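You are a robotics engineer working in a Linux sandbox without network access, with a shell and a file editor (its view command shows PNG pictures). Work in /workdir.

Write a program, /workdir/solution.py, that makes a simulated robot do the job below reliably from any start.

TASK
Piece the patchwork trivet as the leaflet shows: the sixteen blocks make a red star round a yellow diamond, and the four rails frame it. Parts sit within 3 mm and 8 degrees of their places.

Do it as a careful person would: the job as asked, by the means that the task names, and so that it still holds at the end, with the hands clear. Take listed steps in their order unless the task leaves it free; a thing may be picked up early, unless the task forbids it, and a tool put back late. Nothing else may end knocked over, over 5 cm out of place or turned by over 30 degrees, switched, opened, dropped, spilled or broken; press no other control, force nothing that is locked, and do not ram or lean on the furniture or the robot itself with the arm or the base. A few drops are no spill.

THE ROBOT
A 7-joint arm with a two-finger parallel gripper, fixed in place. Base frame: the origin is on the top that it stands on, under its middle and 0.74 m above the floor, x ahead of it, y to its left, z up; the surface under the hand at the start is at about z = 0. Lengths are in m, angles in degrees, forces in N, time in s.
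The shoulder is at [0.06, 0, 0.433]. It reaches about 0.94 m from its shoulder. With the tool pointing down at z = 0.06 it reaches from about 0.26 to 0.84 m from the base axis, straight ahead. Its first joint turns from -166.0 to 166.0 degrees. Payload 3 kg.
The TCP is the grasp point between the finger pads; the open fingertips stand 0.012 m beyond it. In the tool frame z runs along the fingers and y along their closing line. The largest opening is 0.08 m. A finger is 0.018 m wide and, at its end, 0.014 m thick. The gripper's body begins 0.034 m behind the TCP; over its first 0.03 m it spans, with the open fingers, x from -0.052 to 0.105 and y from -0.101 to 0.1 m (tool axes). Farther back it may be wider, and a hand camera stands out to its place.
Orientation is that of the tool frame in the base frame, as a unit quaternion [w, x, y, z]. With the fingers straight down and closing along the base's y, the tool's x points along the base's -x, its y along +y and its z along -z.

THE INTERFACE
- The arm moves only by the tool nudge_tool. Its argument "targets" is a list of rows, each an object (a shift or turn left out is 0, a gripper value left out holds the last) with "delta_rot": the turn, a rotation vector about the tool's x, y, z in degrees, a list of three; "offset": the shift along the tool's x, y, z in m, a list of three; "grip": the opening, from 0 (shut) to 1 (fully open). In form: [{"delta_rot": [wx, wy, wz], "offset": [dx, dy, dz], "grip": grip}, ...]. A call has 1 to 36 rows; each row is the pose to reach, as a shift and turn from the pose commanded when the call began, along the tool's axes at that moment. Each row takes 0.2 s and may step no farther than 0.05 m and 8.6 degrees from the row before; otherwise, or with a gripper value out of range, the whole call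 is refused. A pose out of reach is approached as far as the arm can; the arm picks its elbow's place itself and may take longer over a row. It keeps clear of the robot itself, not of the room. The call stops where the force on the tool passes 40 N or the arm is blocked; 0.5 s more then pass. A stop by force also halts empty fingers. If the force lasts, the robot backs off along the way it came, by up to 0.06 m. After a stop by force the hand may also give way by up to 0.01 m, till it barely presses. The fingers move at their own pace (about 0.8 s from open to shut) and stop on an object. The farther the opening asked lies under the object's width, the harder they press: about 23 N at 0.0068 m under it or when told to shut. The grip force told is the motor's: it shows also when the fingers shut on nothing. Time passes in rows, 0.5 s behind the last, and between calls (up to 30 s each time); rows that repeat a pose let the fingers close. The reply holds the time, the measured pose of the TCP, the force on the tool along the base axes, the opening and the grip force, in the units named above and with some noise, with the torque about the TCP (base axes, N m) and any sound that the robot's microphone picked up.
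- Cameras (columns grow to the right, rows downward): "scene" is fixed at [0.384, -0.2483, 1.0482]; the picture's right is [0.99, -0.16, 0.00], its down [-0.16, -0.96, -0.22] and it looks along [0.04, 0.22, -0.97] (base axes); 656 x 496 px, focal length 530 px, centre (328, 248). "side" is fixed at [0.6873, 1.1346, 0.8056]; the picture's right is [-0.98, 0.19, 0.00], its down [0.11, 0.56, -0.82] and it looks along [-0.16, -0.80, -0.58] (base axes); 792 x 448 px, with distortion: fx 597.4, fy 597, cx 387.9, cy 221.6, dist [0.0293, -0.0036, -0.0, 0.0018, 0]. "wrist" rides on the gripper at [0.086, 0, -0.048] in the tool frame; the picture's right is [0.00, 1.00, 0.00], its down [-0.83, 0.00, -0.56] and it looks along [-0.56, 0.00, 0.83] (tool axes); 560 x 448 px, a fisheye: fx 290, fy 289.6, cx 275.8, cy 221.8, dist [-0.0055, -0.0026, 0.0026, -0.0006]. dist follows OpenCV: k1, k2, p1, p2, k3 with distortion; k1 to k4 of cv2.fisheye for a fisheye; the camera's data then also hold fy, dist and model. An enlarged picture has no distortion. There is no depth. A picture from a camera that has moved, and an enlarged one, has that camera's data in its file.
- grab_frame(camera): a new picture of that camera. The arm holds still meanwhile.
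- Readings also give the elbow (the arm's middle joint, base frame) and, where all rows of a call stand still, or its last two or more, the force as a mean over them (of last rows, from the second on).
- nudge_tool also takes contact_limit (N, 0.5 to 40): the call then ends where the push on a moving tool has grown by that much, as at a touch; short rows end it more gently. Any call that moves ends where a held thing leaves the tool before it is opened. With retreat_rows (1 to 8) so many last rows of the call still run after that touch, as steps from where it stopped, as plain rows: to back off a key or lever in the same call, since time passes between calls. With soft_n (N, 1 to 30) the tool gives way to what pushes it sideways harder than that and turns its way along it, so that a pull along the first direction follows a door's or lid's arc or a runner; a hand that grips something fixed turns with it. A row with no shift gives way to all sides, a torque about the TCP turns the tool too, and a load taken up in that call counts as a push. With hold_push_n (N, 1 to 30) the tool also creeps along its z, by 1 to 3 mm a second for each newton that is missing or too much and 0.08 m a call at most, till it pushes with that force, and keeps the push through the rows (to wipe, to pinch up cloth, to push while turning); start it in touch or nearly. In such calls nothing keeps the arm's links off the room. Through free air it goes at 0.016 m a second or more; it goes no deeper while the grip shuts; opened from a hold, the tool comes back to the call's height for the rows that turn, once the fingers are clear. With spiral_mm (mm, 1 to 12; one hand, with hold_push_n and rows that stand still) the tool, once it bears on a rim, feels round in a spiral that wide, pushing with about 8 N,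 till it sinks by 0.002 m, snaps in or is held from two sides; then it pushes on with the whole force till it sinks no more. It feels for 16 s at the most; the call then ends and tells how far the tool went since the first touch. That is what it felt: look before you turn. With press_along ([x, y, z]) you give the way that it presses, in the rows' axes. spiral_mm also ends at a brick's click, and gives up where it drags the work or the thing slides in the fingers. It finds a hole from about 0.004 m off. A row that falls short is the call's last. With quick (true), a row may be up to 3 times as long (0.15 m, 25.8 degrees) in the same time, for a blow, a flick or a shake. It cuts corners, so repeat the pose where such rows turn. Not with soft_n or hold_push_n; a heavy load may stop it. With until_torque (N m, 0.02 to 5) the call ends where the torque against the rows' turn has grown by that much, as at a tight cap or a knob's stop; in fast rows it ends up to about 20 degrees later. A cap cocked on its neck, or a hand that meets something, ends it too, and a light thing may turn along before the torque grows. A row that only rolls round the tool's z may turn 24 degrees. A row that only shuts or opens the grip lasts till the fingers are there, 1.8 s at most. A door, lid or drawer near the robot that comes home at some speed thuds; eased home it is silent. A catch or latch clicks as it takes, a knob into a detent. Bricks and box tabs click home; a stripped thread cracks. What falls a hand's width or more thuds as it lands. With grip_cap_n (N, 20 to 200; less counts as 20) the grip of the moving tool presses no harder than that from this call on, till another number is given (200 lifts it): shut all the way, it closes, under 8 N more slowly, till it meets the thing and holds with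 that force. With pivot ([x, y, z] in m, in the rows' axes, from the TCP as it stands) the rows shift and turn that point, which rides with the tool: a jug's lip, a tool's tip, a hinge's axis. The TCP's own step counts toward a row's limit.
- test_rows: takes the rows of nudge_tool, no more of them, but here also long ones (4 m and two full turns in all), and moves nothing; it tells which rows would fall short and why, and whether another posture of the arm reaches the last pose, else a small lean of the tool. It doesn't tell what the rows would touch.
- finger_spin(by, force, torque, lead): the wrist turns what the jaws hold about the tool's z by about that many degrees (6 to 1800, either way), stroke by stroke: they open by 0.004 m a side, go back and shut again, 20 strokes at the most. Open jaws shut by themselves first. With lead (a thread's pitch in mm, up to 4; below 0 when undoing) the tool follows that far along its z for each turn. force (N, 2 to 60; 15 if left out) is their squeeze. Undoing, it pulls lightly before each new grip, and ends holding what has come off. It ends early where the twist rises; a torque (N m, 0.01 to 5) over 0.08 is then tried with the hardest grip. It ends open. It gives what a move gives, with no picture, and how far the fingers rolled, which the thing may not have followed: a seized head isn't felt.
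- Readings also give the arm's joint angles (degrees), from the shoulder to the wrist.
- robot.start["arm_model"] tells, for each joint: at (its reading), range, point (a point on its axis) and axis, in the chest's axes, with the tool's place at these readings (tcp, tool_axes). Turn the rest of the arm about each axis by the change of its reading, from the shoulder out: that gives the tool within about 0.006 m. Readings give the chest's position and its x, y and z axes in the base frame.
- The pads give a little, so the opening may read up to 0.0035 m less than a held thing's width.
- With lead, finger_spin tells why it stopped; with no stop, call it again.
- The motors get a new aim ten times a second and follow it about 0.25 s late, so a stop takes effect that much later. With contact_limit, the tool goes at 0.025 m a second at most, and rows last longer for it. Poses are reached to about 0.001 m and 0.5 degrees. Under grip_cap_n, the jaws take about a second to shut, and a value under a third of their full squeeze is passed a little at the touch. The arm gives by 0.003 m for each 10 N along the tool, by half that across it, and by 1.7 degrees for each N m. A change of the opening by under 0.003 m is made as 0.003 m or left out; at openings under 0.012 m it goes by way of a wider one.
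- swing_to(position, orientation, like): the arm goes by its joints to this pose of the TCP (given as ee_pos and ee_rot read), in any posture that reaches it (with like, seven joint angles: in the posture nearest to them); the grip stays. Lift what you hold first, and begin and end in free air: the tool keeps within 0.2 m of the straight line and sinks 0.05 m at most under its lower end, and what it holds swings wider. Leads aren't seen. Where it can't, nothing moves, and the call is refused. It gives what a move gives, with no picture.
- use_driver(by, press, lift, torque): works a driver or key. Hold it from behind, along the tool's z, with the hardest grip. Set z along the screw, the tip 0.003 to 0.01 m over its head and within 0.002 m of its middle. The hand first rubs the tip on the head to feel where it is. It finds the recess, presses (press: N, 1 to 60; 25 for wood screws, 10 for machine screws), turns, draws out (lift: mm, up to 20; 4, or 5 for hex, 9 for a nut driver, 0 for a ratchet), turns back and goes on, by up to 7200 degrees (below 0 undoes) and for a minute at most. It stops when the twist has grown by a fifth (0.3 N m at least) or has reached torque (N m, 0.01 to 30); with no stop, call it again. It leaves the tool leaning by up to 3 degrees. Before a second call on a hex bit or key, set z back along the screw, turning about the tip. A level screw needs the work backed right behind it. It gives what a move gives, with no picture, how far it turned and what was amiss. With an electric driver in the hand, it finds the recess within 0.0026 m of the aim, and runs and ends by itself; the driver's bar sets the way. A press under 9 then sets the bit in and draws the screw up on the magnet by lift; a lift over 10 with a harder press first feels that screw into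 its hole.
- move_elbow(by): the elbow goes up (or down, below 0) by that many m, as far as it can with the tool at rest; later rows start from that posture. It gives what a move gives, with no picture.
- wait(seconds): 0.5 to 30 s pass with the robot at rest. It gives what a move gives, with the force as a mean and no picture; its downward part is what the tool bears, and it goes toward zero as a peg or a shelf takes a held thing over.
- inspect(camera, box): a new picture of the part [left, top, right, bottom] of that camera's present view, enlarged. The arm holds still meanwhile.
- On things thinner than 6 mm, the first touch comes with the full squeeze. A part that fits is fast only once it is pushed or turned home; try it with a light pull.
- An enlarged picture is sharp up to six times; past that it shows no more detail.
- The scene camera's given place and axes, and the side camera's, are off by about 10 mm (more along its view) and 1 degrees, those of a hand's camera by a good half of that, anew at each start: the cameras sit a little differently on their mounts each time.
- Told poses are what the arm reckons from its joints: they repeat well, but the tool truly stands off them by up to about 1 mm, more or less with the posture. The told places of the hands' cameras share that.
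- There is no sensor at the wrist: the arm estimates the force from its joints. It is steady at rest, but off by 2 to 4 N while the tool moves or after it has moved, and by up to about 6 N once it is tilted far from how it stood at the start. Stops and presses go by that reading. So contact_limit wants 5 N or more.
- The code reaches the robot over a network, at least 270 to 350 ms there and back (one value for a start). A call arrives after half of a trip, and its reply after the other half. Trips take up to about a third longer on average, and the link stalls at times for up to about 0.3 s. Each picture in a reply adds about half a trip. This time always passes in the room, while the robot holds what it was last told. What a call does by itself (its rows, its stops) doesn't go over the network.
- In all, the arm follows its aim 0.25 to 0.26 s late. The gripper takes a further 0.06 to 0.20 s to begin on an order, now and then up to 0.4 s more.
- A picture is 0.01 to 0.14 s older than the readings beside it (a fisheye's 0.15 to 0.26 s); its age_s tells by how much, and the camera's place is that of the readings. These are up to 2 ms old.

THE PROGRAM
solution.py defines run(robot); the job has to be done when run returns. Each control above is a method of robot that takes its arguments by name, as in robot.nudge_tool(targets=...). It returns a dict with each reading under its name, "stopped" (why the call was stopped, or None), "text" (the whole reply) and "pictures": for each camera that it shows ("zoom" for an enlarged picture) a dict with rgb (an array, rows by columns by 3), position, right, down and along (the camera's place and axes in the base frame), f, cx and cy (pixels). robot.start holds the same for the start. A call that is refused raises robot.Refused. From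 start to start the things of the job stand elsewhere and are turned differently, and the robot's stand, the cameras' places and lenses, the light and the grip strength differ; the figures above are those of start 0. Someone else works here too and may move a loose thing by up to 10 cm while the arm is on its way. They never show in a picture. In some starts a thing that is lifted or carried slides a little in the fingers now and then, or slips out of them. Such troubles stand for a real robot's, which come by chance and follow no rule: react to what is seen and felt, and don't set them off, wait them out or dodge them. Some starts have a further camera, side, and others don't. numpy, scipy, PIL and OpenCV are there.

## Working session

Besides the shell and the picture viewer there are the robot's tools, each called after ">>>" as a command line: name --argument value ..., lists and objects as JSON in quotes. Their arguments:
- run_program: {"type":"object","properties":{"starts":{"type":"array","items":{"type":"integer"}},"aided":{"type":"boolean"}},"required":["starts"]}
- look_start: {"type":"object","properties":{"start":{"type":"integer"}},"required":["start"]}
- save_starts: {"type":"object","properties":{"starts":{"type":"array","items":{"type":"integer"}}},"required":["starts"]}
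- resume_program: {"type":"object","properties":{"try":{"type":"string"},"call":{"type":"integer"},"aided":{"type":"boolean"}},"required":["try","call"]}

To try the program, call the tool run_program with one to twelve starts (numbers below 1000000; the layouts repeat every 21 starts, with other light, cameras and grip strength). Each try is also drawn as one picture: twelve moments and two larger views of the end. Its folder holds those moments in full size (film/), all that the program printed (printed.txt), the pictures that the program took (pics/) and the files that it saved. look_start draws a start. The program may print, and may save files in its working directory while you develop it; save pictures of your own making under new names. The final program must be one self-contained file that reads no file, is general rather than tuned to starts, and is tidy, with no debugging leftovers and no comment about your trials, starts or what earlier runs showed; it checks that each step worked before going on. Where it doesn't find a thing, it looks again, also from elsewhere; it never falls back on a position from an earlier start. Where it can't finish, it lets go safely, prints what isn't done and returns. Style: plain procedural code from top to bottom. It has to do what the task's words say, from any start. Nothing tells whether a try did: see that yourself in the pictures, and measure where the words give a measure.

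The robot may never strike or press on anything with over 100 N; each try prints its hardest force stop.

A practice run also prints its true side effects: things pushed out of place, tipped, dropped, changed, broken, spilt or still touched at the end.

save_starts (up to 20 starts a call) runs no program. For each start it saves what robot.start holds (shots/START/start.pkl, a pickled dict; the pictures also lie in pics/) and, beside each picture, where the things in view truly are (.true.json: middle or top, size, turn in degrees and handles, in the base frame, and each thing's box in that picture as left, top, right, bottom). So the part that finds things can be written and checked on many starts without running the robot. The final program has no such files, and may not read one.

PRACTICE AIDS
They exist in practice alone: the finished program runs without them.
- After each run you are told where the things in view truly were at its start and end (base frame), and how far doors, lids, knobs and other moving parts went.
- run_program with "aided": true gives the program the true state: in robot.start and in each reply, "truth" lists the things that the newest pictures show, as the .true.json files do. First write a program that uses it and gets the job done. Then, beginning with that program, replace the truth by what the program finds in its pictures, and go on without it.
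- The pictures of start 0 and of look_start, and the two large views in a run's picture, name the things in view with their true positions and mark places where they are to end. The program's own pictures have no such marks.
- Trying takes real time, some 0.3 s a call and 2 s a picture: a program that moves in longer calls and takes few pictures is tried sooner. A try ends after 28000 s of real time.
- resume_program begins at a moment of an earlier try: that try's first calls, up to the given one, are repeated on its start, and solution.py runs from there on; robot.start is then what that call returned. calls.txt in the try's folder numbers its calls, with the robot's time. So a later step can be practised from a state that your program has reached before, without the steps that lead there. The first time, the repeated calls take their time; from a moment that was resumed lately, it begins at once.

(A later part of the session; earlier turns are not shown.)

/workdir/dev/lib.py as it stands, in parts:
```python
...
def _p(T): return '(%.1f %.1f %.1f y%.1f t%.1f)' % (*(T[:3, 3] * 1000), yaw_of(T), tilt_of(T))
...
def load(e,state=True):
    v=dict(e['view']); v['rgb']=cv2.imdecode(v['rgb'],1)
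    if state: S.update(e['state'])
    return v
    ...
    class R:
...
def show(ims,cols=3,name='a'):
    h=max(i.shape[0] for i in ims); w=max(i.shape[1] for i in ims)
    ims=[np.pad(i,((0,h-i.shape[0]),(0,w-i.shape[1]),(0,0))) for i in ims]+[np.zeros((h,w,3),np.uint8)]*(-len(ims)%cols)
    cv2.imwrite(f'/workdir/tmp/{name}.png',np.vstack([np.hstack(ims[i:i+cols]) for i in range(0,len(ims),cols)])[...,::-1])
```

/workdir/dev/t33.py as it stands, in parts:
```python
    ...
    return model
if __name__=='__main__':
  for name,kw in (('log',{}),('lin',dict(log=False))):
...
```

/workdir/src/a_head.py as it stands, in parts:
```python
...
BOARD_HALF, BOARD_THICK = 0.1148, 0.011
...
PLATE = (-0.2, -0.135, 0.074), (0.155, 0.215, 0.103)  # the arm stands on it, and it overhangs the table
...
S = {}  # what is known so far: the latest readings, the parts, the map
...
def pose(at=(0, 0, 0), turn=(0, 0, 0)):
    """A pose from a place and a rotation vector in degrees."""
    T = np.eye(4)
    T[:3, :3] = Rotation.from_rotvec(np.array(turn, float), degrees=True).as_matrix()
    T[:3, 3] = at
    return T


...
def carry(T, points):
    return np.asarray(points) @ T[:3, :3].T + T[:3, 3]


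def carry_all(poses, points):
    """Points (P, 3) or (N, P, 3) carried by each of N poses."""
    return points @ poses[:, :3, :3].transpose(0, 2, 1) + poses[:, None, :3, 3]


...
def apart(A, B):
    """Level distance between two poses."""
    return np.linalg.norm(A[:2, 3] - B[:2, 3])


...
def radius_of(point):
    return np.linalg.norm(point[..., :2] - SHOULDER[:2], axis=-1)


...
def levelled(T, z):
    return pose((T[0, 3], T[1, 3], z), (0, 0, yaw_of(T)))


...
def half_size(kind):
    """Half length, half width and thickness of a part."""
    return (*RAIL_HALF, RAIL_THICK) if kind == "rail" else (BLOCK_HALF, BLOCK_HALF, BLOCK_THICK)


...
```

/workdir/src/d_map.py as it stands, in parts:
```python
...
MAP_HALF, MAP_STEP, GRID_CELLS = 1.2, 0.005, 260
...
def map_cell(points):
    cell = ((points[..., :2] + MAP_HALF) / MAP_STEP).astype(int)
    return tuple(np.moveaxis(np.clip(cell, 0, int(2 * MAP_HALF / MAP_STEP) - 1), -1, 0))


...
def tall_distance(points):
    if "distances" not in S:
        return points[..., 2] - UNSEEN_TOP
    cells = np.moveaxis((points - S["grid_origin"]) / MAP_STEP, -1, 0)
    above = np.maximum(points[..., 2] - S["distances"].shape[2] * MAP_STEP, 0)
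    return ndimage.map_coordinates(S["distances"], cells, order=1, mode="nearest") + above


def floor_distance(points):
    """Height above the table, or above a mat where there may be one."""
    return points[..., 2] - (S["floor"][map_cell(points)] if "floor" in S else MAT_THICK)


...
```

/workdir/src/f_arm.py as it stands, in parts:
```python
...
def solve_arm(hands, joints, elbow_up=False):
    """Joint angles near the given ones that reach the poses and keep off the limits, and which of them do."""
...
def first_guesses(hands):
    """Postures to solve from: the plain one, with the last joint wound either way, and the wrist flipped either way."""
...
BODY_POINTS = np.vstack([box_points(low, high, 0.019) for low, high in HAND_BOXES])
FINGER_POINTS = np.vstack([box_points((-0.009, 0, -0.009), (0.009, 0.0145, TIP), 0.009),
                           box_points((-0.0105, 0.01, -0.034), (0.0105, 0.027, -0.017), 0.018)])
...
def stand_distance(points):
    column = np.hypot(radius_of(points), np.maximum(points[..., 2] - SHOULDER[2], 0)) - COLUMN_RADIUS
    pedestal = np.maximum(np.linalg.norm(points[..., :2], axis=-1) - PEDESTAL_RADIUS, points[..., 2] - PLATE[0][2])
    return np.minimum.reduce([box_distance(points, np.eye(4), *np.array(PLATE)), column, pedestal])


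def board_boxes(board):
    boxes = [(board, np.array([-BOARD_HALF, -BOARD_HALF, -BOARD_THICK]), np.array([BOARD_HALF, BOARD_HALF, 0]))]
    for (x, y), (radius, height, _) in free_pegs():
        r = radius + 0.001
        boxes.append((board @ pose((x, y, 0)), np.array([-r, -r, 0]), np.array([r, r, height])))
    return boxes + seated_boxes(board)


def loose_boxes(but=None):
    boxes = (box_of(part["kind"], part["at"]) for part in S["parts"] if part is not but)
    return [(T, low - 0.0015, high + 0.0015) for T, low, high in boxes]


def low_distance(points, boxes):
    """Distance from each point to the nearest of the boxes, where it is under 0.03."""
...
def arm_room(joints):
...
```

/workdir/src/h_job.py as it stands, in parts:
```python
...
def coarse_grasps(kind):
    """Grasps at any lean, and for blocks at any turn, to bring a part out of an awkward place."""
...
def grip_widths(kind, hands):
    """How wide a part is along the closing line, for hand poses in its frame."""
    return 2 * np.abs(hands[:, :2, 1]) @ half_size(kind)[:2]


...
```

View /workdir/tmp/a.png

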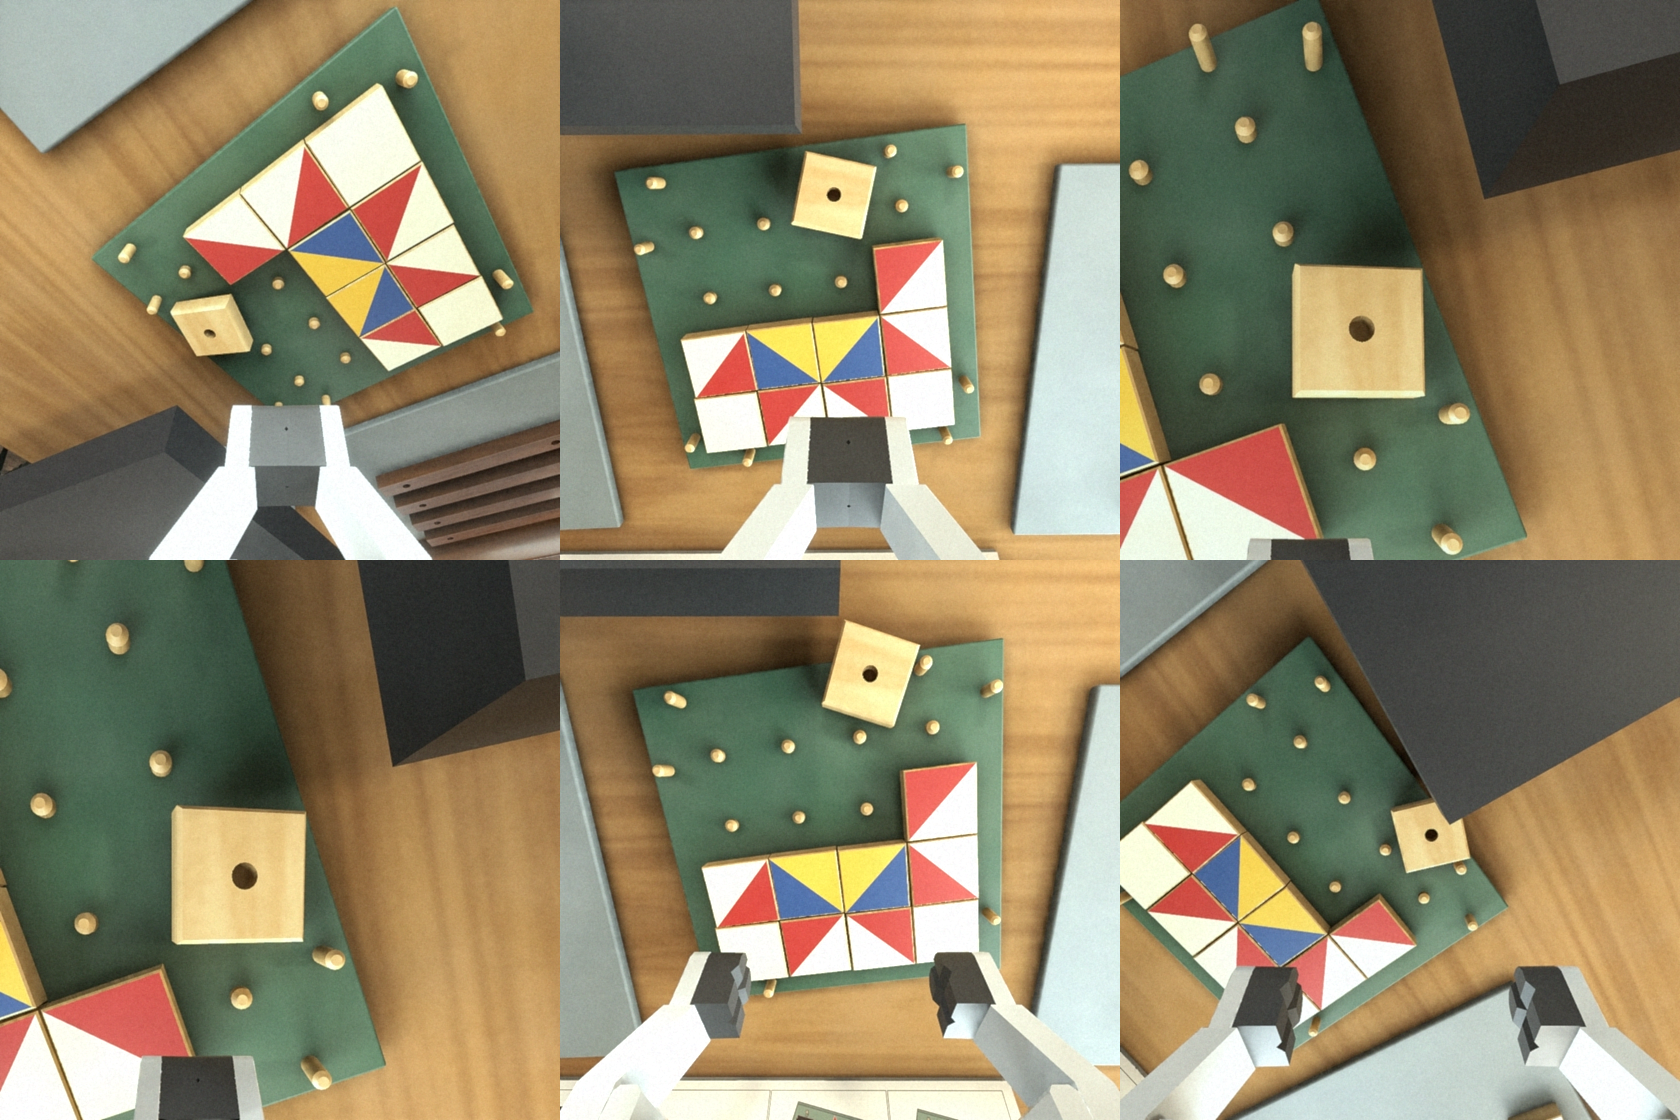

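```bash
cd /workdir; echo 113; sed -n 1,9p runs/028_start113/out.txt | cut -c1-900; awk "/=========', 1[6-9]/{p=1} p" runs/028_start113/out.txt | cut -c1-230 | head -90
```

```text
113
  59|   62 solve_mount -> (6, np.float64(0.21))
  62|   67 board_is_there -> (True, 'v21', '(500.8 14.3 11.0 y53.8 t0.0)')
  65|   73 touch_down -> 10.8
  66|   74 solve_mount -> (6, np.float64(0.21))
  66|   74 find_board_again 
  71|   79 board_is_there -> (True, 'v23', '(500.0 14.3 10.8 y53.6 t0.0)')
  71|   79 find_board_again -> (500.0 14.3 10.8 y53.6 t0.0)
 102|   79 survey -> ('(500.0 14.3 10.8 y-126.4 t0.0)', '0.0108', 20, 'cr(434 -198 21) cr(568 210 21) re(413 390 16) cr(588 490 16) cr(775 282 20) bl(354 -138 22) re(707 109 20) re(655 162 19) re(714 222 20) re(647 310 21) ra(172 -263 23) ra(245 -192 22) ra(209 -228 22) re(607 377 21) ra(282 -157 22) bl(303 -85 23) re(770 170 17) bl(251 -30 24) re(721 335 22) bl(853 245 19)')
 102|   79 fill ('=========', 0, 'cream')
 699|  789 fill ('=========', 16, 'rail')
 699|  789 make_room [np.float64(inf), np.float64(0.8), np.float64(1.0), np.float64(0.8)]
 705|  789 slide_board (array([-32.6,  12.7,   0. ]), '(473.6 137.5 26.8 y-60.0 t0.0)')
 710|  798 board_is_there -> (True, 'v80', '(500.5 13.9 10.8 y-126.2 t0.0)')
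 743|  811 find_board_again 
 748|  817 board_is_there -> (True, 'v82', '(481.0 28.0 10.8 y-120.9 t0.0)')
 748|  817 find_board_again -> (481.0 28.0 10.8 y-120.9 t0.0)
 748|  817 make_room -> (481.0 28.0 10.8 y-120.9 t0.0)
 749|  817 pick ('rail', '(281.5 -156.7 21.7 y-45.8 t0.0)')
 752|  823 look_at_part -> (True, 'v83', '(282.1 -156.7 21.2 y-45.9 t0.0)', '0.18')
 759|  834 close_on -> (True, '(282.9 -157.4 21.9 y-45.9 t0.0)')
 761|  836 pick -> (True, 0.0211, '(331.0 -191.3 64.0 y-46.1 t0.5)', '(0.0 0.0 5.3 r[ 0.  0. -0.])')
 767|  843 measure_grip (0.0 0.0 5.3 r[ 0.  0. -0.])
 769|  843 measure_grip -> (True, 'v84', '(-1.1 -0.0 5.4 r[0.  0.6 0.1])')
 770|  843 board_is_there -> (True, 'v85', '(480.9 28.1 10.8 y-120.8 t0.0)')
 771|  846 sink_swaying (np.float64(37.7), 0.0015)
 784|  853 sink_swaying -> (None, '(575.1 -15.7 38.4 y-120.8 t0.6)', [0.7, 0.3, -0.5])
 784|  853 lower_onto_seat -> (True, '(575.1 -15.7 38.4 y-120.8 t0.6)', '(-0.4 -0.3 8.2 y0.2 t0.2)')
 794|  861 touch_down -> 24.7
 796|  862 let_go -> (np.True_, 'v85')
 796|  862 fill ('=========', 17, 'rail')
 796|  862 pick ('rail', '(245.3 -192.3 22.0 y-45.9 t0.0)')
 800|  868 posture differs [ -44.   30.   -5.  160.  -14.  -11. -168.] [ -41.   31.  -12.  159.  -34.  -12. -152.]
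 800|  868 look_at_part -> (True, 'v86', '(245.1 -192.9 20.9 y-45.4 t0.0)', '0.18')
 807|  879 close_on -> (True, '(245.8 -193.7 21.6 y-45.4 t0.0)')
 810|  881 pick -> (True, 0.0211, '(286.9 -236.9 64.6 y-45.5 t0.6)', '(0.8 0.0 4.6 r[ 0.  0. -0.])')
 813|  885 measure_grip (0.8 0.0 4.6 r[ 0.  0. -0.])
 814|  885 measure_grip -> (True, 'v87', '(-0.9 -0.0 4.7 r[ 0.   0.2 -0.3])')
 816|  885 board_is_there -> (True, 'v88', '(481.5 28.0 10.8 y-121.0 t0.0)')
 817|  888 sink_swaying (np.float64(37.6), 0.0015)
 829|  896 sink_swaying -> (None, '(526.0 122.3 38.5 y-30.9 t0.1)', [-0.1, 1.8, 0.0])
 829|  896 lower_onto_seat -> (True, '(526.0 122.3 38.5 y-30.9 t0.1)', '(-0.0 0.1 8.9 y-0.1 t0.2)')
 840|  905 touch_down -> 24.6
 843|  906 let_go -> (np.True_, 'v88')
 843|  906 fill ('=========', 18, 'rail')
 843|  906 move_out ('rail', '(208.6 -227.5 22.0 y-46.4 t0.0)')
 843|  906 move_out ('rail', '(172.4 -263.2 22.9 y-46.1 t0.0)')
 844|  906 move_out ('rail', '(172.4 -263.2 22.9 y-46.1 t0.0)')
 844|  906 move_out ('rail', '(208.6 -227.5 22.0 y-46.4 t0.0)')
 844|  906 fetch raised RuntimeError('no such part can be reached')
 844|  906 recover (526.2 121.7 86.0 y-30.9 t0.1)
 846|  909 search_everywhere rail
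 846|  909 find_board_again 
 851|  914 board_is_there -> (True, 'v90', '(481.5 27.3 10.8 y-120.9 t0.0)')
 851|  914 find_board_again -> (481.5 27.3 10.8 y-120.9 t0.0)
 886|  944 search_everywhere -> ra(172 -263 22) ra(209 -227 22)
 886|  944 move_out ('rail', '(208.7 -227.4 21.6 y-46.2 t0.0)')
 886|  944 move_out ('rail', '(171.7 -262.7 21.5 y-46.2 t0.0)')
 886|  944 move_out ('rail', '(171.7 -262.7 21.5 y-46.2 t0.0)')
 887|  944 move_out ('rail', '(208.7 -227.4 21.6 y-46.2 t0.0)')
 887|  944 fetch raised RuntimeError('no such part can be reached')
 887|  944 recover (269.1 421.5 360.3 y-26.3 t25.1)
 892|  955 search_everywhere rail
 892|  955 find_board_again 
 898|  963 board_is_there -> (True, 'v106', '(480.9 27.8 10.8 y-121.0 t0.0)')
 898|  963 find_board_again -> (480.9 27.8 10.8 y-121.0 t0.0)
 933|  994 search_everywhere -> ra(172 -263 22) ra(209 -228 23)
 933|  994 move_out ('rail', '(208.8 -227.6 22.6 y-46.1 t0.0)')
 933|  994 move_out ('rail', '(172.1 -262.9 21.6 y-46.1 t0.0)')
 933|  994 move_out ('rail', '(172.1 -262.9 21.6 y-46.1 t0.0)')
 933|  994 move_out ('rail', '(208.8 -227.6 22.6 y-46.1 t0.0)')
 933|  994 fetch raised RuntimeError('no such part can be reached')
 933|  994 recover (249.0 -429.1 359.6 y-156.2 t24.9)
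 938| 1003 search_everywhere rail
 938| 1003 find_board_again 
 944| 1011 board_is_there -> (True, 'v122', '(481.1 27.8 10.8 y-121.0 t0.0)')
 944| 1011 find_board_again -> (481.1 27.8 10.8 y-121.0 t0.0)
 978| 1041 search_everywhere -> ra(171 -263 22) ra(208 -228 22)
 978| 1041 move_out ('rail', '(208.5 -227.6 22.1 y-46.0 t0.0)')
 978| 1041 move_out ('rail', '(171.4 -262.7 21.8 y-46.1 t0.0)')
 978| 1041 move_out ('rail', '(171.4 -262.7 21.8 y-46.1 t0.0)')
 979| 1041 move_out ('rail', '(208.5 -227.6 22.1 y-46.0 t0.0)')
 979| 1041 fetch raised RuntimeError('no such part can be reached')
 979| 1041 recover (248.4 -429.1 360.1 y-156.4 t25.0)
 984| 1050 search_everywhere rail
 984| 1050 find_board_again 
 990| 1058 board_is_there -> (True, 'v138', '(481.0 27.5 10.8 y-121.0 t0.0)')
 990| 1058 find_board_again -> (481.0 27.5 10.8 y-121.0 t0.0)
1026| 1089 search_everywhere -> ra(173 -263 23) ra(209 -228 23)
1026| 1089 move_out ('rail', '(208.9 -227.6 22.7 y-46.2 t0.0)')
1026| 1089 move_out ('rail', '(172.6 -263.2 22.8 y-46.2 t0.0)')
1026| 1089 move_out ('rail', '(172.6 -263.2 22.8 y-46.2 t0.0)')
1026| 1089 move_out ('rail', '(208.9 -227.6 22.7 y-46.2 t0.0)')
1027| 1089 fetch raised RuntimeError('no such part can be reached')
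1027| 1089 recover (248.3 -429.4 359.6 y-156.3 t25.0)
1031| 1098 search_everywhere rail
1031| 1098 find_board_again 
1037| 1106 board_is_there -> (True, 'v154', '(481.1 27.5 10.8 y-121.1 t0.0)')
1037| 1106 find_board_again -> (481.1 27.5 10.8 y-121.1 t0.0)
1077| 1136 search_everywhere -> ra(172 -263 22) ra(209 -228 22)
```

```bash
cd /workdir; echo 117; grep survey runs/028_start117/out.txt | cut -c1-900; awk "/=========', 10/{p=1} p" runs/028_start117/out.txt | cut -c1-230 | head -24; echo 110;  awk "/=========', 1[6-9]/{p=1} p" runs/028_start110/out.txt | grep -v -E "board_is_there|measure_grip|touch_down" | cut -c1-200 | head -60
```

```text
117
  82|   71 survey -> ('(457.1 4.3 11.9 y-142.3 t0.0)', '0.0119', 20, 'cr(396 276 14) cr(570 180 22) cr(382 -184 22) re(622 126 23) re(446 398 15) re(546 346 18) cr(743 247 22) re(629 240 23) re(675 74 21) re(682 187 23) ra(171 -237 24) bl(322 -153 23) re(754 127 23) ra(133 -270 23) ra(209 -203 23) bl(231 -31 24) re(689 300 22) ra(247 -169 23) bl(272 -97 23) bl(830 192 21)')
 426|  480 fill ('=========', 10, 'blue')
 426|  480 move_out ('blue', '(231.2 -30.6 24.1 y27.9 t0.0)')
 427|  480 fetch raised RuntimeError('no such part can be reached')
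 427|  480 recover (460.1 37.4 87.5 y127.7 t0.6)
 429|  483 search_everywhere blue
 429|  483 find_board_again 
 433|  488 board_is_there -> (True, 'v55', '(456.9 4.0 11.9 y-142.4 t0.0)')
 433|  488 find_board_again -> (456.9 4.0 11.9 y-142.4 t0.0)
 469|  518 search_everywhere -> cr(396 276 15) re(446 398 15) cr(743 247 22) ra(133 -271 23) re(755 127 22) ra(171 -237 23) ra(209 -203 23) re(689 300 22) bl(231 -31 24) ra(247 -169 23)
 469|  518 move_out ('blue', '(230.9 -30.7 23.8 y28.1 t0.0)')
 470|  518 fetch raised RuntimeError('no such part can be reached')
 470|  518 recover (224.9 -440.5 359.8 y-159.2 t25.1)
 475|  528 search_everywhere blue
 475|  528 find_board_again 
 481|  535 board_is_there -> (True, 'v71', '(457.0 4.3 11.9 y-142.4 t0.0)')
 481|  535 find_board_again -> (457.0 4.3 11.9 y-142.4 t0.0)
 519|  565 search_everywhere -> cr(396 276 15) re(446 398 16) cr(743 247 22) ra(171 -237 24) re(755 127 21) ra(133 -271 24) ra(209 -203 23) bl(231 -31 24) ra(247 -169 23) re(689 300 22)
 519|  565 move_out ('blue', '(231.0 -30.9 23.8 y28.3 t0.0)')
 521|  565 fetch raised RuntimeError('no such part can be reached')
 521|  565 recover (225.4 -439.1 360.4 y-159.5 t25.0)
 526|  577 search_everywhere blue
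 526|  577 find_board_again 
 532|  585 board_is_there -> (True, 'v87', '(456.7 4.3 11.9 y-142.3 t0.0)')
 532|  585 find_board_again -> (456.7 4.3 11.9 y-142.3 t0.0)
110
 999| 1129 fill ('=========', 16, 'rail')
1000| 1129 pick ('rail', '(307.7 -153.5 20.1 y-177.5 t0.0)')
1006| 1137 look_at_part -> (True, 'v113', '(308.9 -153.8 23.0 y-177.6 t0.0)', '0.14')
1012| 1148 close_on -> (True, '(309.1 -153.5 22.4 y-177.6 t0.0)')
1014| 1151 pick -> (True, 0.0208, '(359.7 -186.0 66.0 y-177.9 t0.0)', '(-0.5 0.0 6.1 r[ 0.  0. -0.])')
1027| 1165 sink_swaying (np.float64(38.3), 0.0015)
1040| 1173 sink_swaying -> (None, '(392.1 249.5 38.9 y-86.4 t0.2)', [-1.9, -0.2, 1.6])
1040| 1173 lower_onto_seat -> (True, '(392.1 249.5 38.9 y-86.4 t0.2)', '(0.5 0.2 4.0 y0.2 t0.2)')
1052| 1182 let_go -> (np.True_, 'v115')
1052| 1182 fill ('=========', 17, 'rail')
1053| 1182 pick ('rail', '(306.0 -102.1 21.0 y-177.5 t0.0)')
1062| 1188 look_at_part -> (True, 'v116', '(306.3 -103.4 22.9 y-177.3 t0.0)', '0.15')
1068| 1199 close_on -> (True, '(306.6 -103.2 22.1 y-177.3 t0.0)')
1070| 1202 pick -> (True, 0.021, '(362.5 -125.8 66.1 y-177.5 t0.1)', '(-0.7 0.0 5.0 r[0. 0. 0.])')
1083| 1214 sink_swaying (np.float64(38.3), 0.0015)
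1096| 1222 sink_swaying -> (None, '(270.8 335.4 38.7 y-177.0 t0.3)', [-2.4, 0.3, 1.3])
1096| 1222 lower_onto_seat -> (True, '(270.8 335.4 38.7 y-177.0 t0.3)', '(0.1 -0.2 8.5 y179.7 t0.2)')
1108| 1231 let_go -> (np.True_, 'v118')
1108| 1231 fill ('=========', 18, 'rail')
1109| 1231 pick ('rail', '(303.5 -51.6 20.9 y-177.6 t0.0)')
1114| 1240 posture differs [  -9.   26.    0.  165.    0.  -11. -192.] [  -6.   26.   -7.  165.  -16.  -12. -179.]
1115| 1240 look_at_part -> (True, 'v119', '(304.7 -52.3 21.5 y-177.5 t0.0)', '0.19')
1115| 1240 pick -> (False, 0.0, '(363.2 -49.0 81.0 y2.5 t0.1)', None)
1115| 1240 pick ('rail', '(310.3 -205.0 20.5 y-177.4 t0.0)')
1118| 1243 look_at_part -> (True, 'v120', '(311.3 -205.2 21.3 y-177.4 t0.0)', '0.18')
1125| 1253 close_on -> (True, '(312.3 -205.1 22.2 y-177.4 t0.0)')
1127| 1255 pick -> (True, 0.021, '(371.5 -201.8 81.4 y2.5 t0.5)', '(-59.8 0.0 4.8 r[  -0.   -0. -180.])')
1136| 1264 sink_swaying (np.float64(38.3), 0.0015)
1147| 1270 sink_swaying -> ('MISS', '(183.0 276.1 43.6 y93.5 t0.5)', [-3.9, -4.3, 5.3])
1156| 1277 sink_swaying (np.float64(38.4), 0.0015)
1170| 1285 sink_swaying -> (None, '(182.0 276.2 39.2 y93.6 t0.7)', [-2.5, 0.2, 2.0])
1170| 1285 lower_onto_seat -> (True, '(182.0 276.2 39.2 y93.6 t0.7)', '(-0.2 -0.1 9.2 y-179.9 t0.1)')
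1185| 1294 let_go -> (np.True_, 'v124')
1185| 1294 fill ('=========', 19, 'rail')
1185| 1294 move_out ('rail', '(304.7 -52.3 21.5 y-177.5 t0.0)')
1185| 1294 fetch raised RuntimeError('no such part can be reached')
1185| 1294 recover (183.0 275.4 87.4 y93.6 t0.7)
1187| 1296 search_everywhere rail
1187| 1296 find_board_again 
1191| 1301 find_board_again -> (288.8 233.3 11.5 y-86.6 t0.0)
1224| 1329 search_everywhere -> ra(303 -52 21)
1224| 1329 pick ('rail', '(303.0 -51.7 20.7 y-177.6 t0.0)')
1234| 1345 look_at_part -> (True, 'v140', '(304.7 -52.4 21.3 y-177.5 t0.0)', '0.19')
1235| 1345 pick -> (False, 0.0, '(362.8 -48.5 80.6 y2.6 t0.3)', None)
1235| 1345 move_out ('rail', '(304.7 -52.4 21.3 y-177.5 t0.0)')
1235| 1345 fetch raised RuntimeError('no such part can be reached')
1235| 1345 recover (362.8 -48.5 80.6 y2.6 t0.3)
1236| 1347 search_everywhere rail
1236| 1347 find_board_again 
1243| 1355 find_board_again -> (288.5 232.7 11.5 y-86.7 t0.0)
1278| 1385 search_everywhere -> ra(304 -52 21)
1278| 1385 pick ('rail', '(303.8 -51.8 21.1 y-177.5 t0.0)')
1287| 1399 look_at_part -> (True, 'v156', '(304.5 -52.2 21.6 y-177.5 t0.0)', '0.19')
1287| 1399 pick -> (False, 0.0, '(363.9 -49.1 81.1 y2.5 t0.2)', None)
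1287| 1399 move_out ('rail', '(304.5 -52.2 21.6 y-177.5 t0.0)')
1287| 1399 fetch raised RuntimeError('no such part can be reached')
1287| 1399 recover (363.9 -49.1 81.1 y2.5 t0.2)
1289| 1402 search_everywhere rail
1289| 1402 find_board_again 
1297| 1411 find_board_again -> (288.5 232.9 11.5 y-86.7 t0.0)
```

```bash
cd /workdir; cat src/d_map.py; cat > dev/t58.py <<'E'
exec(open('/workdir/dev/lib.py').read())
S.update(pickle.load(open(sys.argv[1],'rb')))
x,y=float(sys.argv[2])/1000,float(sys.argv[3])/1000
part=min(S['parts'],key=lambda p:apart(p['at'],pose((x,y,0))))
if len(sys.argv)>4: S['parts']=[p for p in S['parts'] if p is part or p['kind']=='rail' and radius_of(p['at'][:3,3])<9 and p['at'][0,3]<part['at'][0,3]]
print(part['kind'],_p(part['at']))
G,C=coarse_grasps(part['kind']); at=levelled(part['at'],part['at'][2,3]); H=at@G; W=grip_widths(part['kind'],G)+.006
boxes=board_boxes(S['board']); P=carry_all(H,BODY_POINTS)
f=FINGER_POINTS+W.reshape(-1,1,1)*(0,.5,0); F=carry_all(H,np.concatenate([f,f*(1,-1,1)],1))
M=np.array([(low_distance(P,boxes+loose_boxes())-.004).min(1),(floor_distance(P)-.004).min(1),(tall_distance(P)-.007).min(1),(stand_distance(P)-.004).min(1),low_distance(F,boxes+loose_boxes(part)).min(1),(tall_distance(F)+.003).min(1),(stand_distance(F)-.004).min(1)]).T
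g=first_guesses(H); J,ok=solve_arm(np.tile(H,(4,1,1,1)).reshape(-1,4,4),g.reshape(-1,7),True); R=np.where(ok,arm_room(J),-9).reshape(4,-1)
M=np.column_stack([M,R.max(0)])
print('blow bfloor btall bstand flow ftall fstand arm')
print('pass', (M>0).sum(0), len(M), (M>0).all(1).sum())
for k in np.argsort(-M.min(1))[:14]:
    print(_p(H[k]),'lean dir z',H[k][:3,2].round(2),M[k]*1000,J.reshape(4,-1,7)[R[:,k].argmax(),k].round())
E
python3 dev/t58.py runs/028_start113/Send.pkl 208 -227;  python3 dev/t58.py runs/028_start113/S.pkl 208 -227 1; python3 dev/t58.py runs/028_start117/S.pkl 231 -31 1
```

```text
# ---------------------------------------------------------------- a height map of what stands about

MAP_HALF, MAP_STEP, GRID_CELLS = 1.2, 0.005, 260
LOW_TOP, UNSEEN_TOP = 0.036, 0.31  # the parts stay under the first; all else is taken to reach the second until mapped


def stereo_points(first, second):
    """Points on what two neighbouring views both show."""
    a, b = camera_of(first)[:3, 3], camera_of(second)[:3, 3]
    base, step = np.linalg.norm(b - a), 0.0018
    along = (b - a) / base
    up = np.array([0, 0, 1]) - along[2] * along
    up /= np.linalg.norm(up)
    plane = np.eye(4)
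    plane[:3, :3], plane[:3, 3] = np.column_stack([along, np.cross(up, along), up]), (a + b) / 2 - up * a[2]
    (left, valid_left), (right, valid_right) = (plan_view(v, plane, 0.56, step) for v in (first, second))
    matcher = cv2.StereoSGBM_create(-16, 112, 7, P1=1200, P2=9000, disp12MaxDiff=1, preFilterCap=31,
                                    uniquenessRatio=12, speckleWindowSize=250, speckleRange=1)
    shift = matcher.compute(left, right) / 16.0
    row, column = np.nonzero((shift > -15) & (cv2.erode(valid_left.astype(np.uint8), np.ones((9, 9))) > 0))
    shift = shift[row, column]
    keep = cv2.erode(valid_right.astype(np.uint8), np.ones((9, 9)))[row, np.clip(column - shift, 0, len(left) - 1).astype(int)] > 0
    middle = (len(left) - 1) / 2
    ground = carry(plane, np.column_stack([column - middle, row - middle, 0 * row]) * step)
    return (ground + (a - ground) * (shift * step / (shift * step + base))[:, None])[keep]


def level_out(points):
    """The points shifted up or down so that the table among them lies at height 0."""
    low = points[np.abs(points[:, 2]) < 0.025][::7]
    if len(low) < 500:
        return points
    middle = low.mean(0)
    terms = np.column_stack([(low - middle)[:, :2], np.ones(len(low))])
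    plane = np.array([0, 0, np.percentile(low[:, 2], 25)])
    for band in (0.005, 0.004, 0.003, 0.003, 0.002, 0.002):
        above = low[:, 2] - terms @ plane
        near = (above < band) & (above > -2 * band)
        plane += np.linalg.solve(terms[near].T @ terms[near] + np.diag([1, 1, 1]), terms[near].T @ above[near])
    return points - np.outer((points - middle)[:, :2] @ plane[:2] + plane[2], (0, 0, 1))


def map_cell(points):
    cell = ((points[..., :2] + MAP_HALF) / MAP_STEP).astype(int)
    return tuple(np.moveaxis(np.clip(cell, 0, int(2 * MAP_HALF / MAP_STEP) - 1), -1, 0))


def height_map(views):
    """Per cell, the greatest height that two pairs of views agree on, and the median over all pairs."""
    size = int(2 * MAP_HALF / MAP_STEP)
    layers = []
    for first, second in zip(views, views[1:]):
        points = level_out(stereo_points(first, second))
        layer = np.full((size, size), -1.0, np.float32)
        np.maximum.at(layer, map_cell(points), points[:, 2])
        layers.append(ndimage.median_filter(layer, 3))
    layers = np.sort(layers, axis=0)
    count = np.maximum((layers > -1).sum(0), 2)
    return layers[-2], np.take_along_axis(layers, -(count[None] // 2) - 1, 0)[0]


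def build_map(views):
    """Keep the heights, and a grid of distances to everything that is taller than the parts."""
    heights, surface = height_map(views)
    ticks = (np.arange(len(heights)) + 0.5) * MAP_STEP - MAP_HALF
    x, y = np.meshgrid(ticks, ticks, indexing="ij")
    heights[(x < PLATE[1][0] + 0.03) & (y > PLATE[0][1] - 0.03) & (y < PLATE[1][1] + 0.03)] = -1
    tall = ndimage.binary_opening(heights > LOW_TOP, np.ones((2, 2)))
    patches, _ = ndimage.label(tall)
    tall &= np.bincount(patches.ravel())[patches] > 30
    tops = np.where(tall, heights, 0)
    towering = ndimage.binary_opening(tops > 0.18, np.ones((3, 3)))
    tops[(heights == -1) & (ndimage.distance_transform_edt(~towering) * MAP_STEP < 0.07)] = 0.32
    corner = np.array(map_cell(S["board"][:3, 3])) - GRID_CELLS // 2
    corner = np.clip(corner, 0, len(heights) - GRID_CELLS)
    tops = tops[corner[0]:corner[0] + GRID_CELLS, corner[1]:corner[1] + GRID_CELLS]
    solid = np.minimum(tops, 0.33)[..., None] > (np.arange(84) + 0.5) * MAP_STEP
    distance = ndimage.distance_transform_edt(~solid).astype(np.float32) - 0.5
    distance[solid] = 0.5 - ndimage.distance_transform_cdt(solid, "chessboard")[solid]
    surface[heights == -1] = -1
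    S["floor"] = MAT_THICK * ndimage.binary_dilation((surface > MAT_THICK / 2) | (surface == -1), iterations=2)
    S.update(heights=surface, distances=distance * MAP_STEP, grid_origin=np.append(corner * MAP_STEP - MAP_HALF, 0) + MAP_STEP / 2)


def unmap_parts():
    """Fill in the heights under the loose parts from what is round them, as they will not stay there."""
    covered = np.zeros(S["heights"].shape, bool)
    for part in S["parts"]:
        covered[map_cell(part_points(part["kind"], part["at"]))] = True
    covered = ndimage.binary_dilation(covered, np.ones((3, 3)), iterations=3)
    S["heights"] = S["heights"][tuple(ndimage.distance_transform_edt(covered, return_distances=False, return_indices=True))]


def tall_distance(points):
    if "distances" not in S:
        return points[..., 2] - UNSEEN_TOP
    cells = np.moveaxis((points - S["grid_origin"]) / MAP_STEP, -1, 0)
    above = np.maximum(points[..., 2] - S["distances"].shape[2] * MAP_STEP, 0)
    return ndimage.map_coordinates(S["distances"], cells, order=1, mode="nearest") + above


def floor_distance(points):
    """Height above the table, or above a mat where there may be one."""
    return points[..., 2] - (S["floor"][map_cell(points)] if "floor" in S else MAT_THICK)


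def in_sight(eye, point):
    """Whether nothing tall, nor the robot's stand, is between the eye and the point."""
    line = point + (eye - point) * np.linspace(0.06, 1, 40)[:, None]
    return min(tall_distance(line).min() + 0.004, stand_distance(line).min()) > 0


rail (208.6 -227.5 22.0 y-46.4 t0.0)
blow bfloor btall bstand flow ftall fstand arm
pass [198 216   0 173 252 252 252 171] 252 0
(263.1 -284.7 26.6 y-46.4 t12.0) lean dir z [-0.1  0.1 -1. ] [ 26.   38.1  -4.4 136.5   9.3  31.8 174.5  57.7] [ -52.   37.   -2.  148.   -2.    7. -185.]
(263.1 -284.7 29.6 y-46.4 t12.0) lean dir z [-0.1  0.1 -1. ] [ 26.   41.1  -4.4 136.5   9.3  31.9 174.1  59.5] [ -52.   36.   -2.  148.   -2.    8. -185.]
(263.8 -285.5 25.0 y-46.4 t0.0) lean dir z [-0. -0. -1.] [ 26.   48.   -4.5 127.    9.2  29.9 170.1  46.1] [ -54.   39.   -0.  153.    0.  -12. -188.]
(263.8 -285.5 28.0 y-46.4 t0.0) lean dir z [-0. -0. -1.] [ 26.   51.   -4.5 127.    9.2  29.9 169.9  48.1] [ -54.   39.   -0.  153.    0.  -12. -188.]
(263.8 -285.5 25.0 y133.6 t0.0) lean dir z [ 0.  0. -1.] [ 26.   48.   -4.5  72.6   9.2  29.9 170.1  20.2] [-54.  39.  -0. 153.   0. -12.  -8.]
(263.8 -285.5 28.0 y133.6 t0.0) lean dir z [ 0.  0. -1.] [ 26.   51.   -4.5  72.6   9.2  29.9 169.9  23.2] [-54.  39.  -0. 153.   0. -12.  -8.]
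(262.5 -284.2 27.9 y133.6 t30.0) lean dir z [-0.3  0.4 -0.9] [ 20.8  28.4  -4.7 110.3   9.3  35.8 172.3  44.7] [-51.  39.  -2. 137.  -4.  34.  -3.]
(262.5 -284.2 30.9 y133.6 t30.0) lean dir z [-0.3  0.4 -0.9] [ 23.6  31.4  -4.7 110.8   9.3  36.  171.4  47.2] [-51.  38.  -2. 137.  -4.  35.  -3.]
(249.1 -270.1 26.9 y133.6 t15.0) lean dir z [-0.2  0.2 -1. ] [ 26.   43.3  -4.8  67.3   9.4  20.5 155.5  28. ] [-52.  36.  -3. 149.  -3.   9.  -5.]
(249.1 -270.1 29.9 y133.6 t15.0) lean dir z [-0.2  0.2 -1. ] [ 26.   46.3  -4.8  67.3   9.4  20.7 155.   30.8] [-52.  36.  -3. 150.  -3.  10.  -5.]
(262.9 -284.6 26.9 y133.6 t15.0) lean dir z [-0.2  0.2 -1. ] [ 26.   43.3  -4.9  87.1   9.3  32.4 175.2  35.8] [-52.  37.  -2. 146.  -3.  12.  -4.]
(262.9 -284.6 29.9 y133.6 t15.0) lean dir z [-0.2  0.2 -1. ] [ 26.   46.3  -4.9  87.1   9.3  32.5 174.7  38.3] [-52.  36.  -2. 147.  -3.  12.  -4.]
(250.7 -271.7 29.6 y133.6 t12.0) lean dir z [ 0.1 -0.1 -1. ] [ 25.6  41.1  -5.   38.5   9.3  19.4 144.3  26.7] [ -37.   39.   -9.  139.  152.   11. -149.]
(235.3 -255.6 29.9 y133.6 t15.0) lean dir z [-0.2  0.2 -1. ] [ 26.   46.3  -5.   47.6   9.5  19.6 135.3  27.9] [-52.  35.  -3. 153.  -3.   7.  -5.]
blue (231.2 -30.6 24.1 y27.9 t0.0)
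blow bfloor btall bstand flow ftall fstand arm
pass [1094 1044   78  262 1120   15 1120  789] 1120 3
(240.0 -36.1 29.8 y147.9 t50.0) lean dir z [-0.7  0.4 -0.6] [ 4.1  6.1 19.5 38.5 27.4  0.5 59.3 74.6] [-26.  40.   5. 150.   8.  39.   3.]
(240.0 -36.1 32.8 y147.9 t50.0) lean dir z [-0.7  0.4 -0.6] [ 7.1  9.1 19.8 38.2 29.7  0.5 58.2 76.4] [-26.  39.   5. 150.   9.  40.   3.]
(241.5 -37.1 32.2 y147.9 t57.0) lean dir z [-0.7  0.5 -0.5] [ 2.3  0.3 25.9 43.7 27.   0.8 59.1 82.3] [-26.  43.   4. 145.   9.  49.   2.]
(237.8 -34.7 30.1 y147.9 t40.0) lean dir z [-0.5  0.3 -0.8] [11.3 18.5 10.4 30.2 30.  -0.9 54.2 66.4] [-25.  37.   6. 157.  11.  26.   2.]
(237.8 -34.7 33.1 y147.9 t40.0) lean dir z [-0.5  0.3 -0.8] [14.3 21.5 11.  30.1 30.  -0.9 53.  68.7] [-25.  36.   6. 158.  11.  26.   1.]
(238.3 -38.2 29.8 y132.9 t50.0) lean dir z [-0.5  0.6 -0.6] [ 5.   6.1  3.  14.5 30.  -2.1 48.  61.4] [-35.  40.   8. 152.  17.  37.   2.]
(238.3 -38.2 32.8 y132.9 t50.0) lean dir z [-0.5  0.6 -0.6] [ 7.8  9.1  3.6 13.8 30.  -2.1 46.6 63.4] [-35.  40.   8. 152.  17.  38.   2.]
(239.5 -39.5 32.2 y132.9 t57.0) lean dir z [-0.6  0.6 -0.5] [ 2.7  0.3  9.2 18.5 30.  -2.1 49.6 67.8] [-35.  43.   7. 147.  16.  47.   2.]
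(235.6 -33.4 30.0 y147.9 t30.0) lean dir z [-0.4  0.3 -0.9] [17.8 30.5  1.2 21.5 30.  -2.5 49.5 59.4] [-27.  36.   9. 164.   9.  10.   4.]
(235.6 -33.4 33.0 y147.9 t30.0) lean dir z [-0.4  0.3 -0.9] [20.8 33.5  2.4 21.8 30.  -2.5 48.2 62.1] [-27.  35.   9. 164.   9.  11.   4.]
(239.5 -39.5 29.2 y132.9 t57.0) lean dir z [-0.6  0.6 -0.5] [ 0.6 -2.7  9.1 19.4 30.  -2.1 51.  66.2] [-35.  43.   7. 146.  16.  47.   2.]
(241.5 -37.1 29.2 y147.9 t57.0) lean dir z [-0.7  0.5 -0.5] [-0.1 -2.7 25.8 44.2 24.7  0.8 61.1 80.8] [-26.  43.   4. 145.   8.  49.   2.]
(240.2 -47.5 32.2 y117.9 t57.0) lean dir z [-0.4  0.7 -0.5] [ 6.1  0.3  2.   2.1 30.  -2.8 44.9 52.4] [-28.  43.  -3. 147.  37.  50.  -9.]
(240.2 -47.5 29.2 y117.9 t57.0) lean dir z [-0.4  0.7 -0.5] [ 3.6 -2.7  1.7  4.8 30.  -2.8 46.4 51.5] [-46.  44.  10. 148.  22.  44.   2.]Traceback (most recent call last):
  File "/workdir/dev/t58.py", line 4, in <module>
    part=min(S['parts'],key=lambda p:apart(p['at'],pose((x,y,0))))
ValueError: min() iterable argument is empty
```

View /workdir/runs/028_start113/film.png

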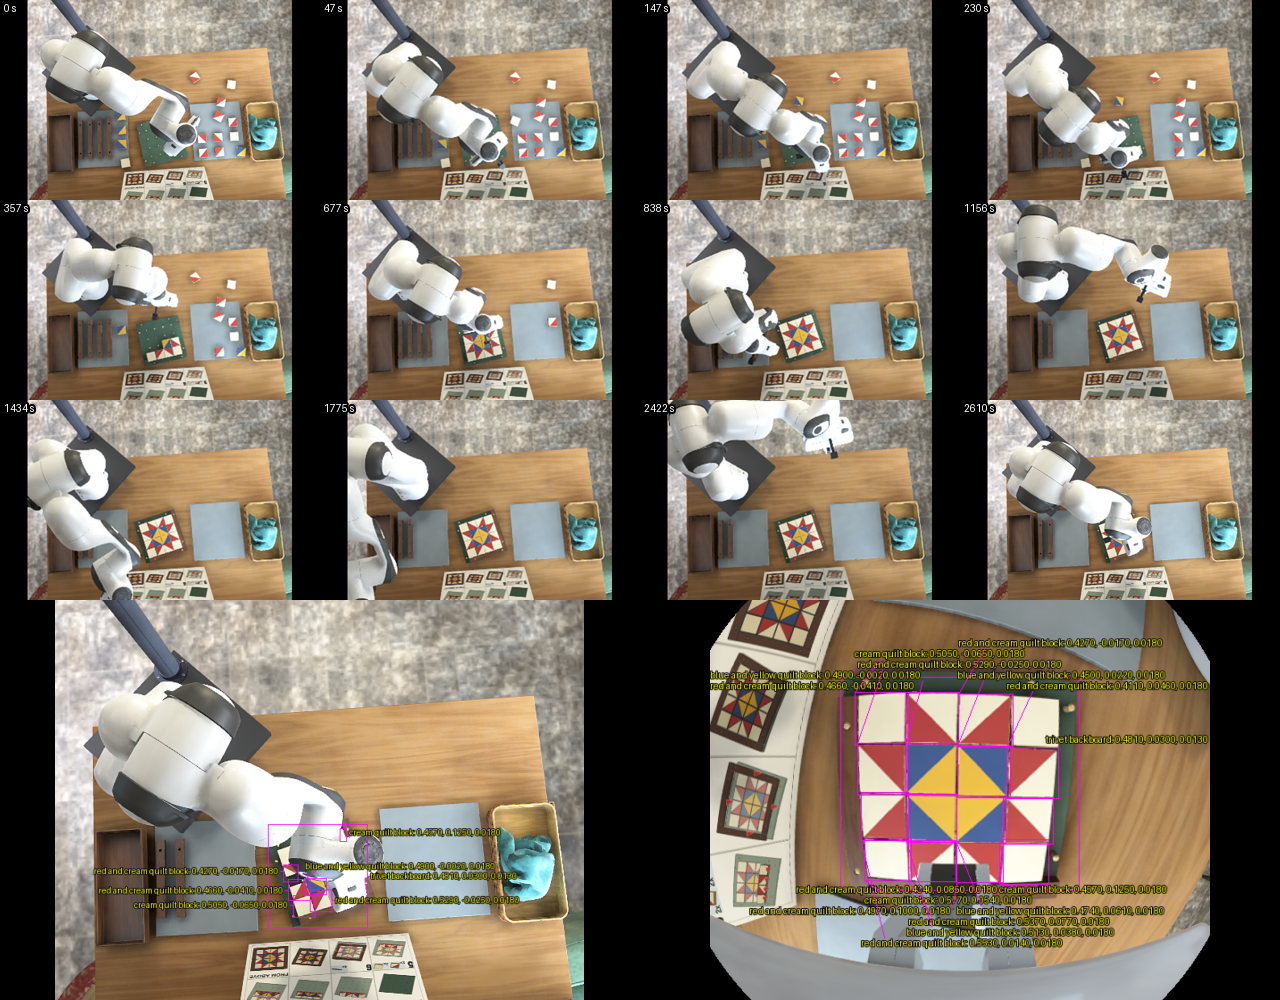

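```bash
cd /workdir; cat > dev/t59.py <<'E'
exec(open('/workdir/dev/lib.py').read())
def draw_map(title=''):
    D=S['distances']; tops=(D<0).sum(2)*MAP_STEP
    xs=np.arange(-.15,1.0,.002); ys=np.arange(.7,-.55,-.002)
    P=np.stack(np.meshgrid(xs,ys,[0]),-1)[:,:,0]
    c=np.clip(np.round((P[...,:2]-S['grid_origin'][:2])/MAP_STEP).astype(int),0,GRID_CELLS-1)
    t=tops[c[...,0],c[...,1]]; h=S['heights'][map_cell(P)]
    im=np.repeat(np.clip(120+h*4000,0,255)[...,None],3,2).astype(np.uint8); im[h==-1]=(0,0,0)
    col=cv2.applyColorMap(np.clip(t/.33*255,0,255).astype(np.uint8),cv2.COLORMAP_JET)[...,::-1]
    im[t>0]=col[t>0]
    px=lambda Q:np.column_stack([(Q[:,0]-xs[0])/.002,(ys[0]-Q[:,1])/.002]).astype(np.int32)
    for p in S['parts']:
        a,b,_=half_size(p['kind']); cv2.polylines(im,[px(carry(p['at'],[(a,b,0),(a,-b,0),(-a,-b,0),(-a,b,0)]))],True,(255,0,255))
    a=BOARD_HALF; cv2.polylines(im,[px(carry(S['board'],[(a,a,0),(a,-a,0),(-a,-a,0),(-a,a,0)]))],True,(0,255,0))
    cv2.rectangle(im,*map(tuple,px(np.array(PLATE)).tolist()),(255,255,255))
    cv2.putText(im,title,(5,20),0,.6,(255,255,255))
    return im
if __name__=='__main__':
    ims=[]
    for r in sys.argv[1:]:
        S.clear(); S.update(pickle.load(open(glob.glob(f'/workdir/runs/{r}*/S.pkl')[0],'rb'))); ims.append(draw_map(r))
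    show(ims,3)
E
python3 dev/t59.py 028_start113 028_start117 028_start110 028_start112 028_start118 028_start135
```

```text
(no output)
```

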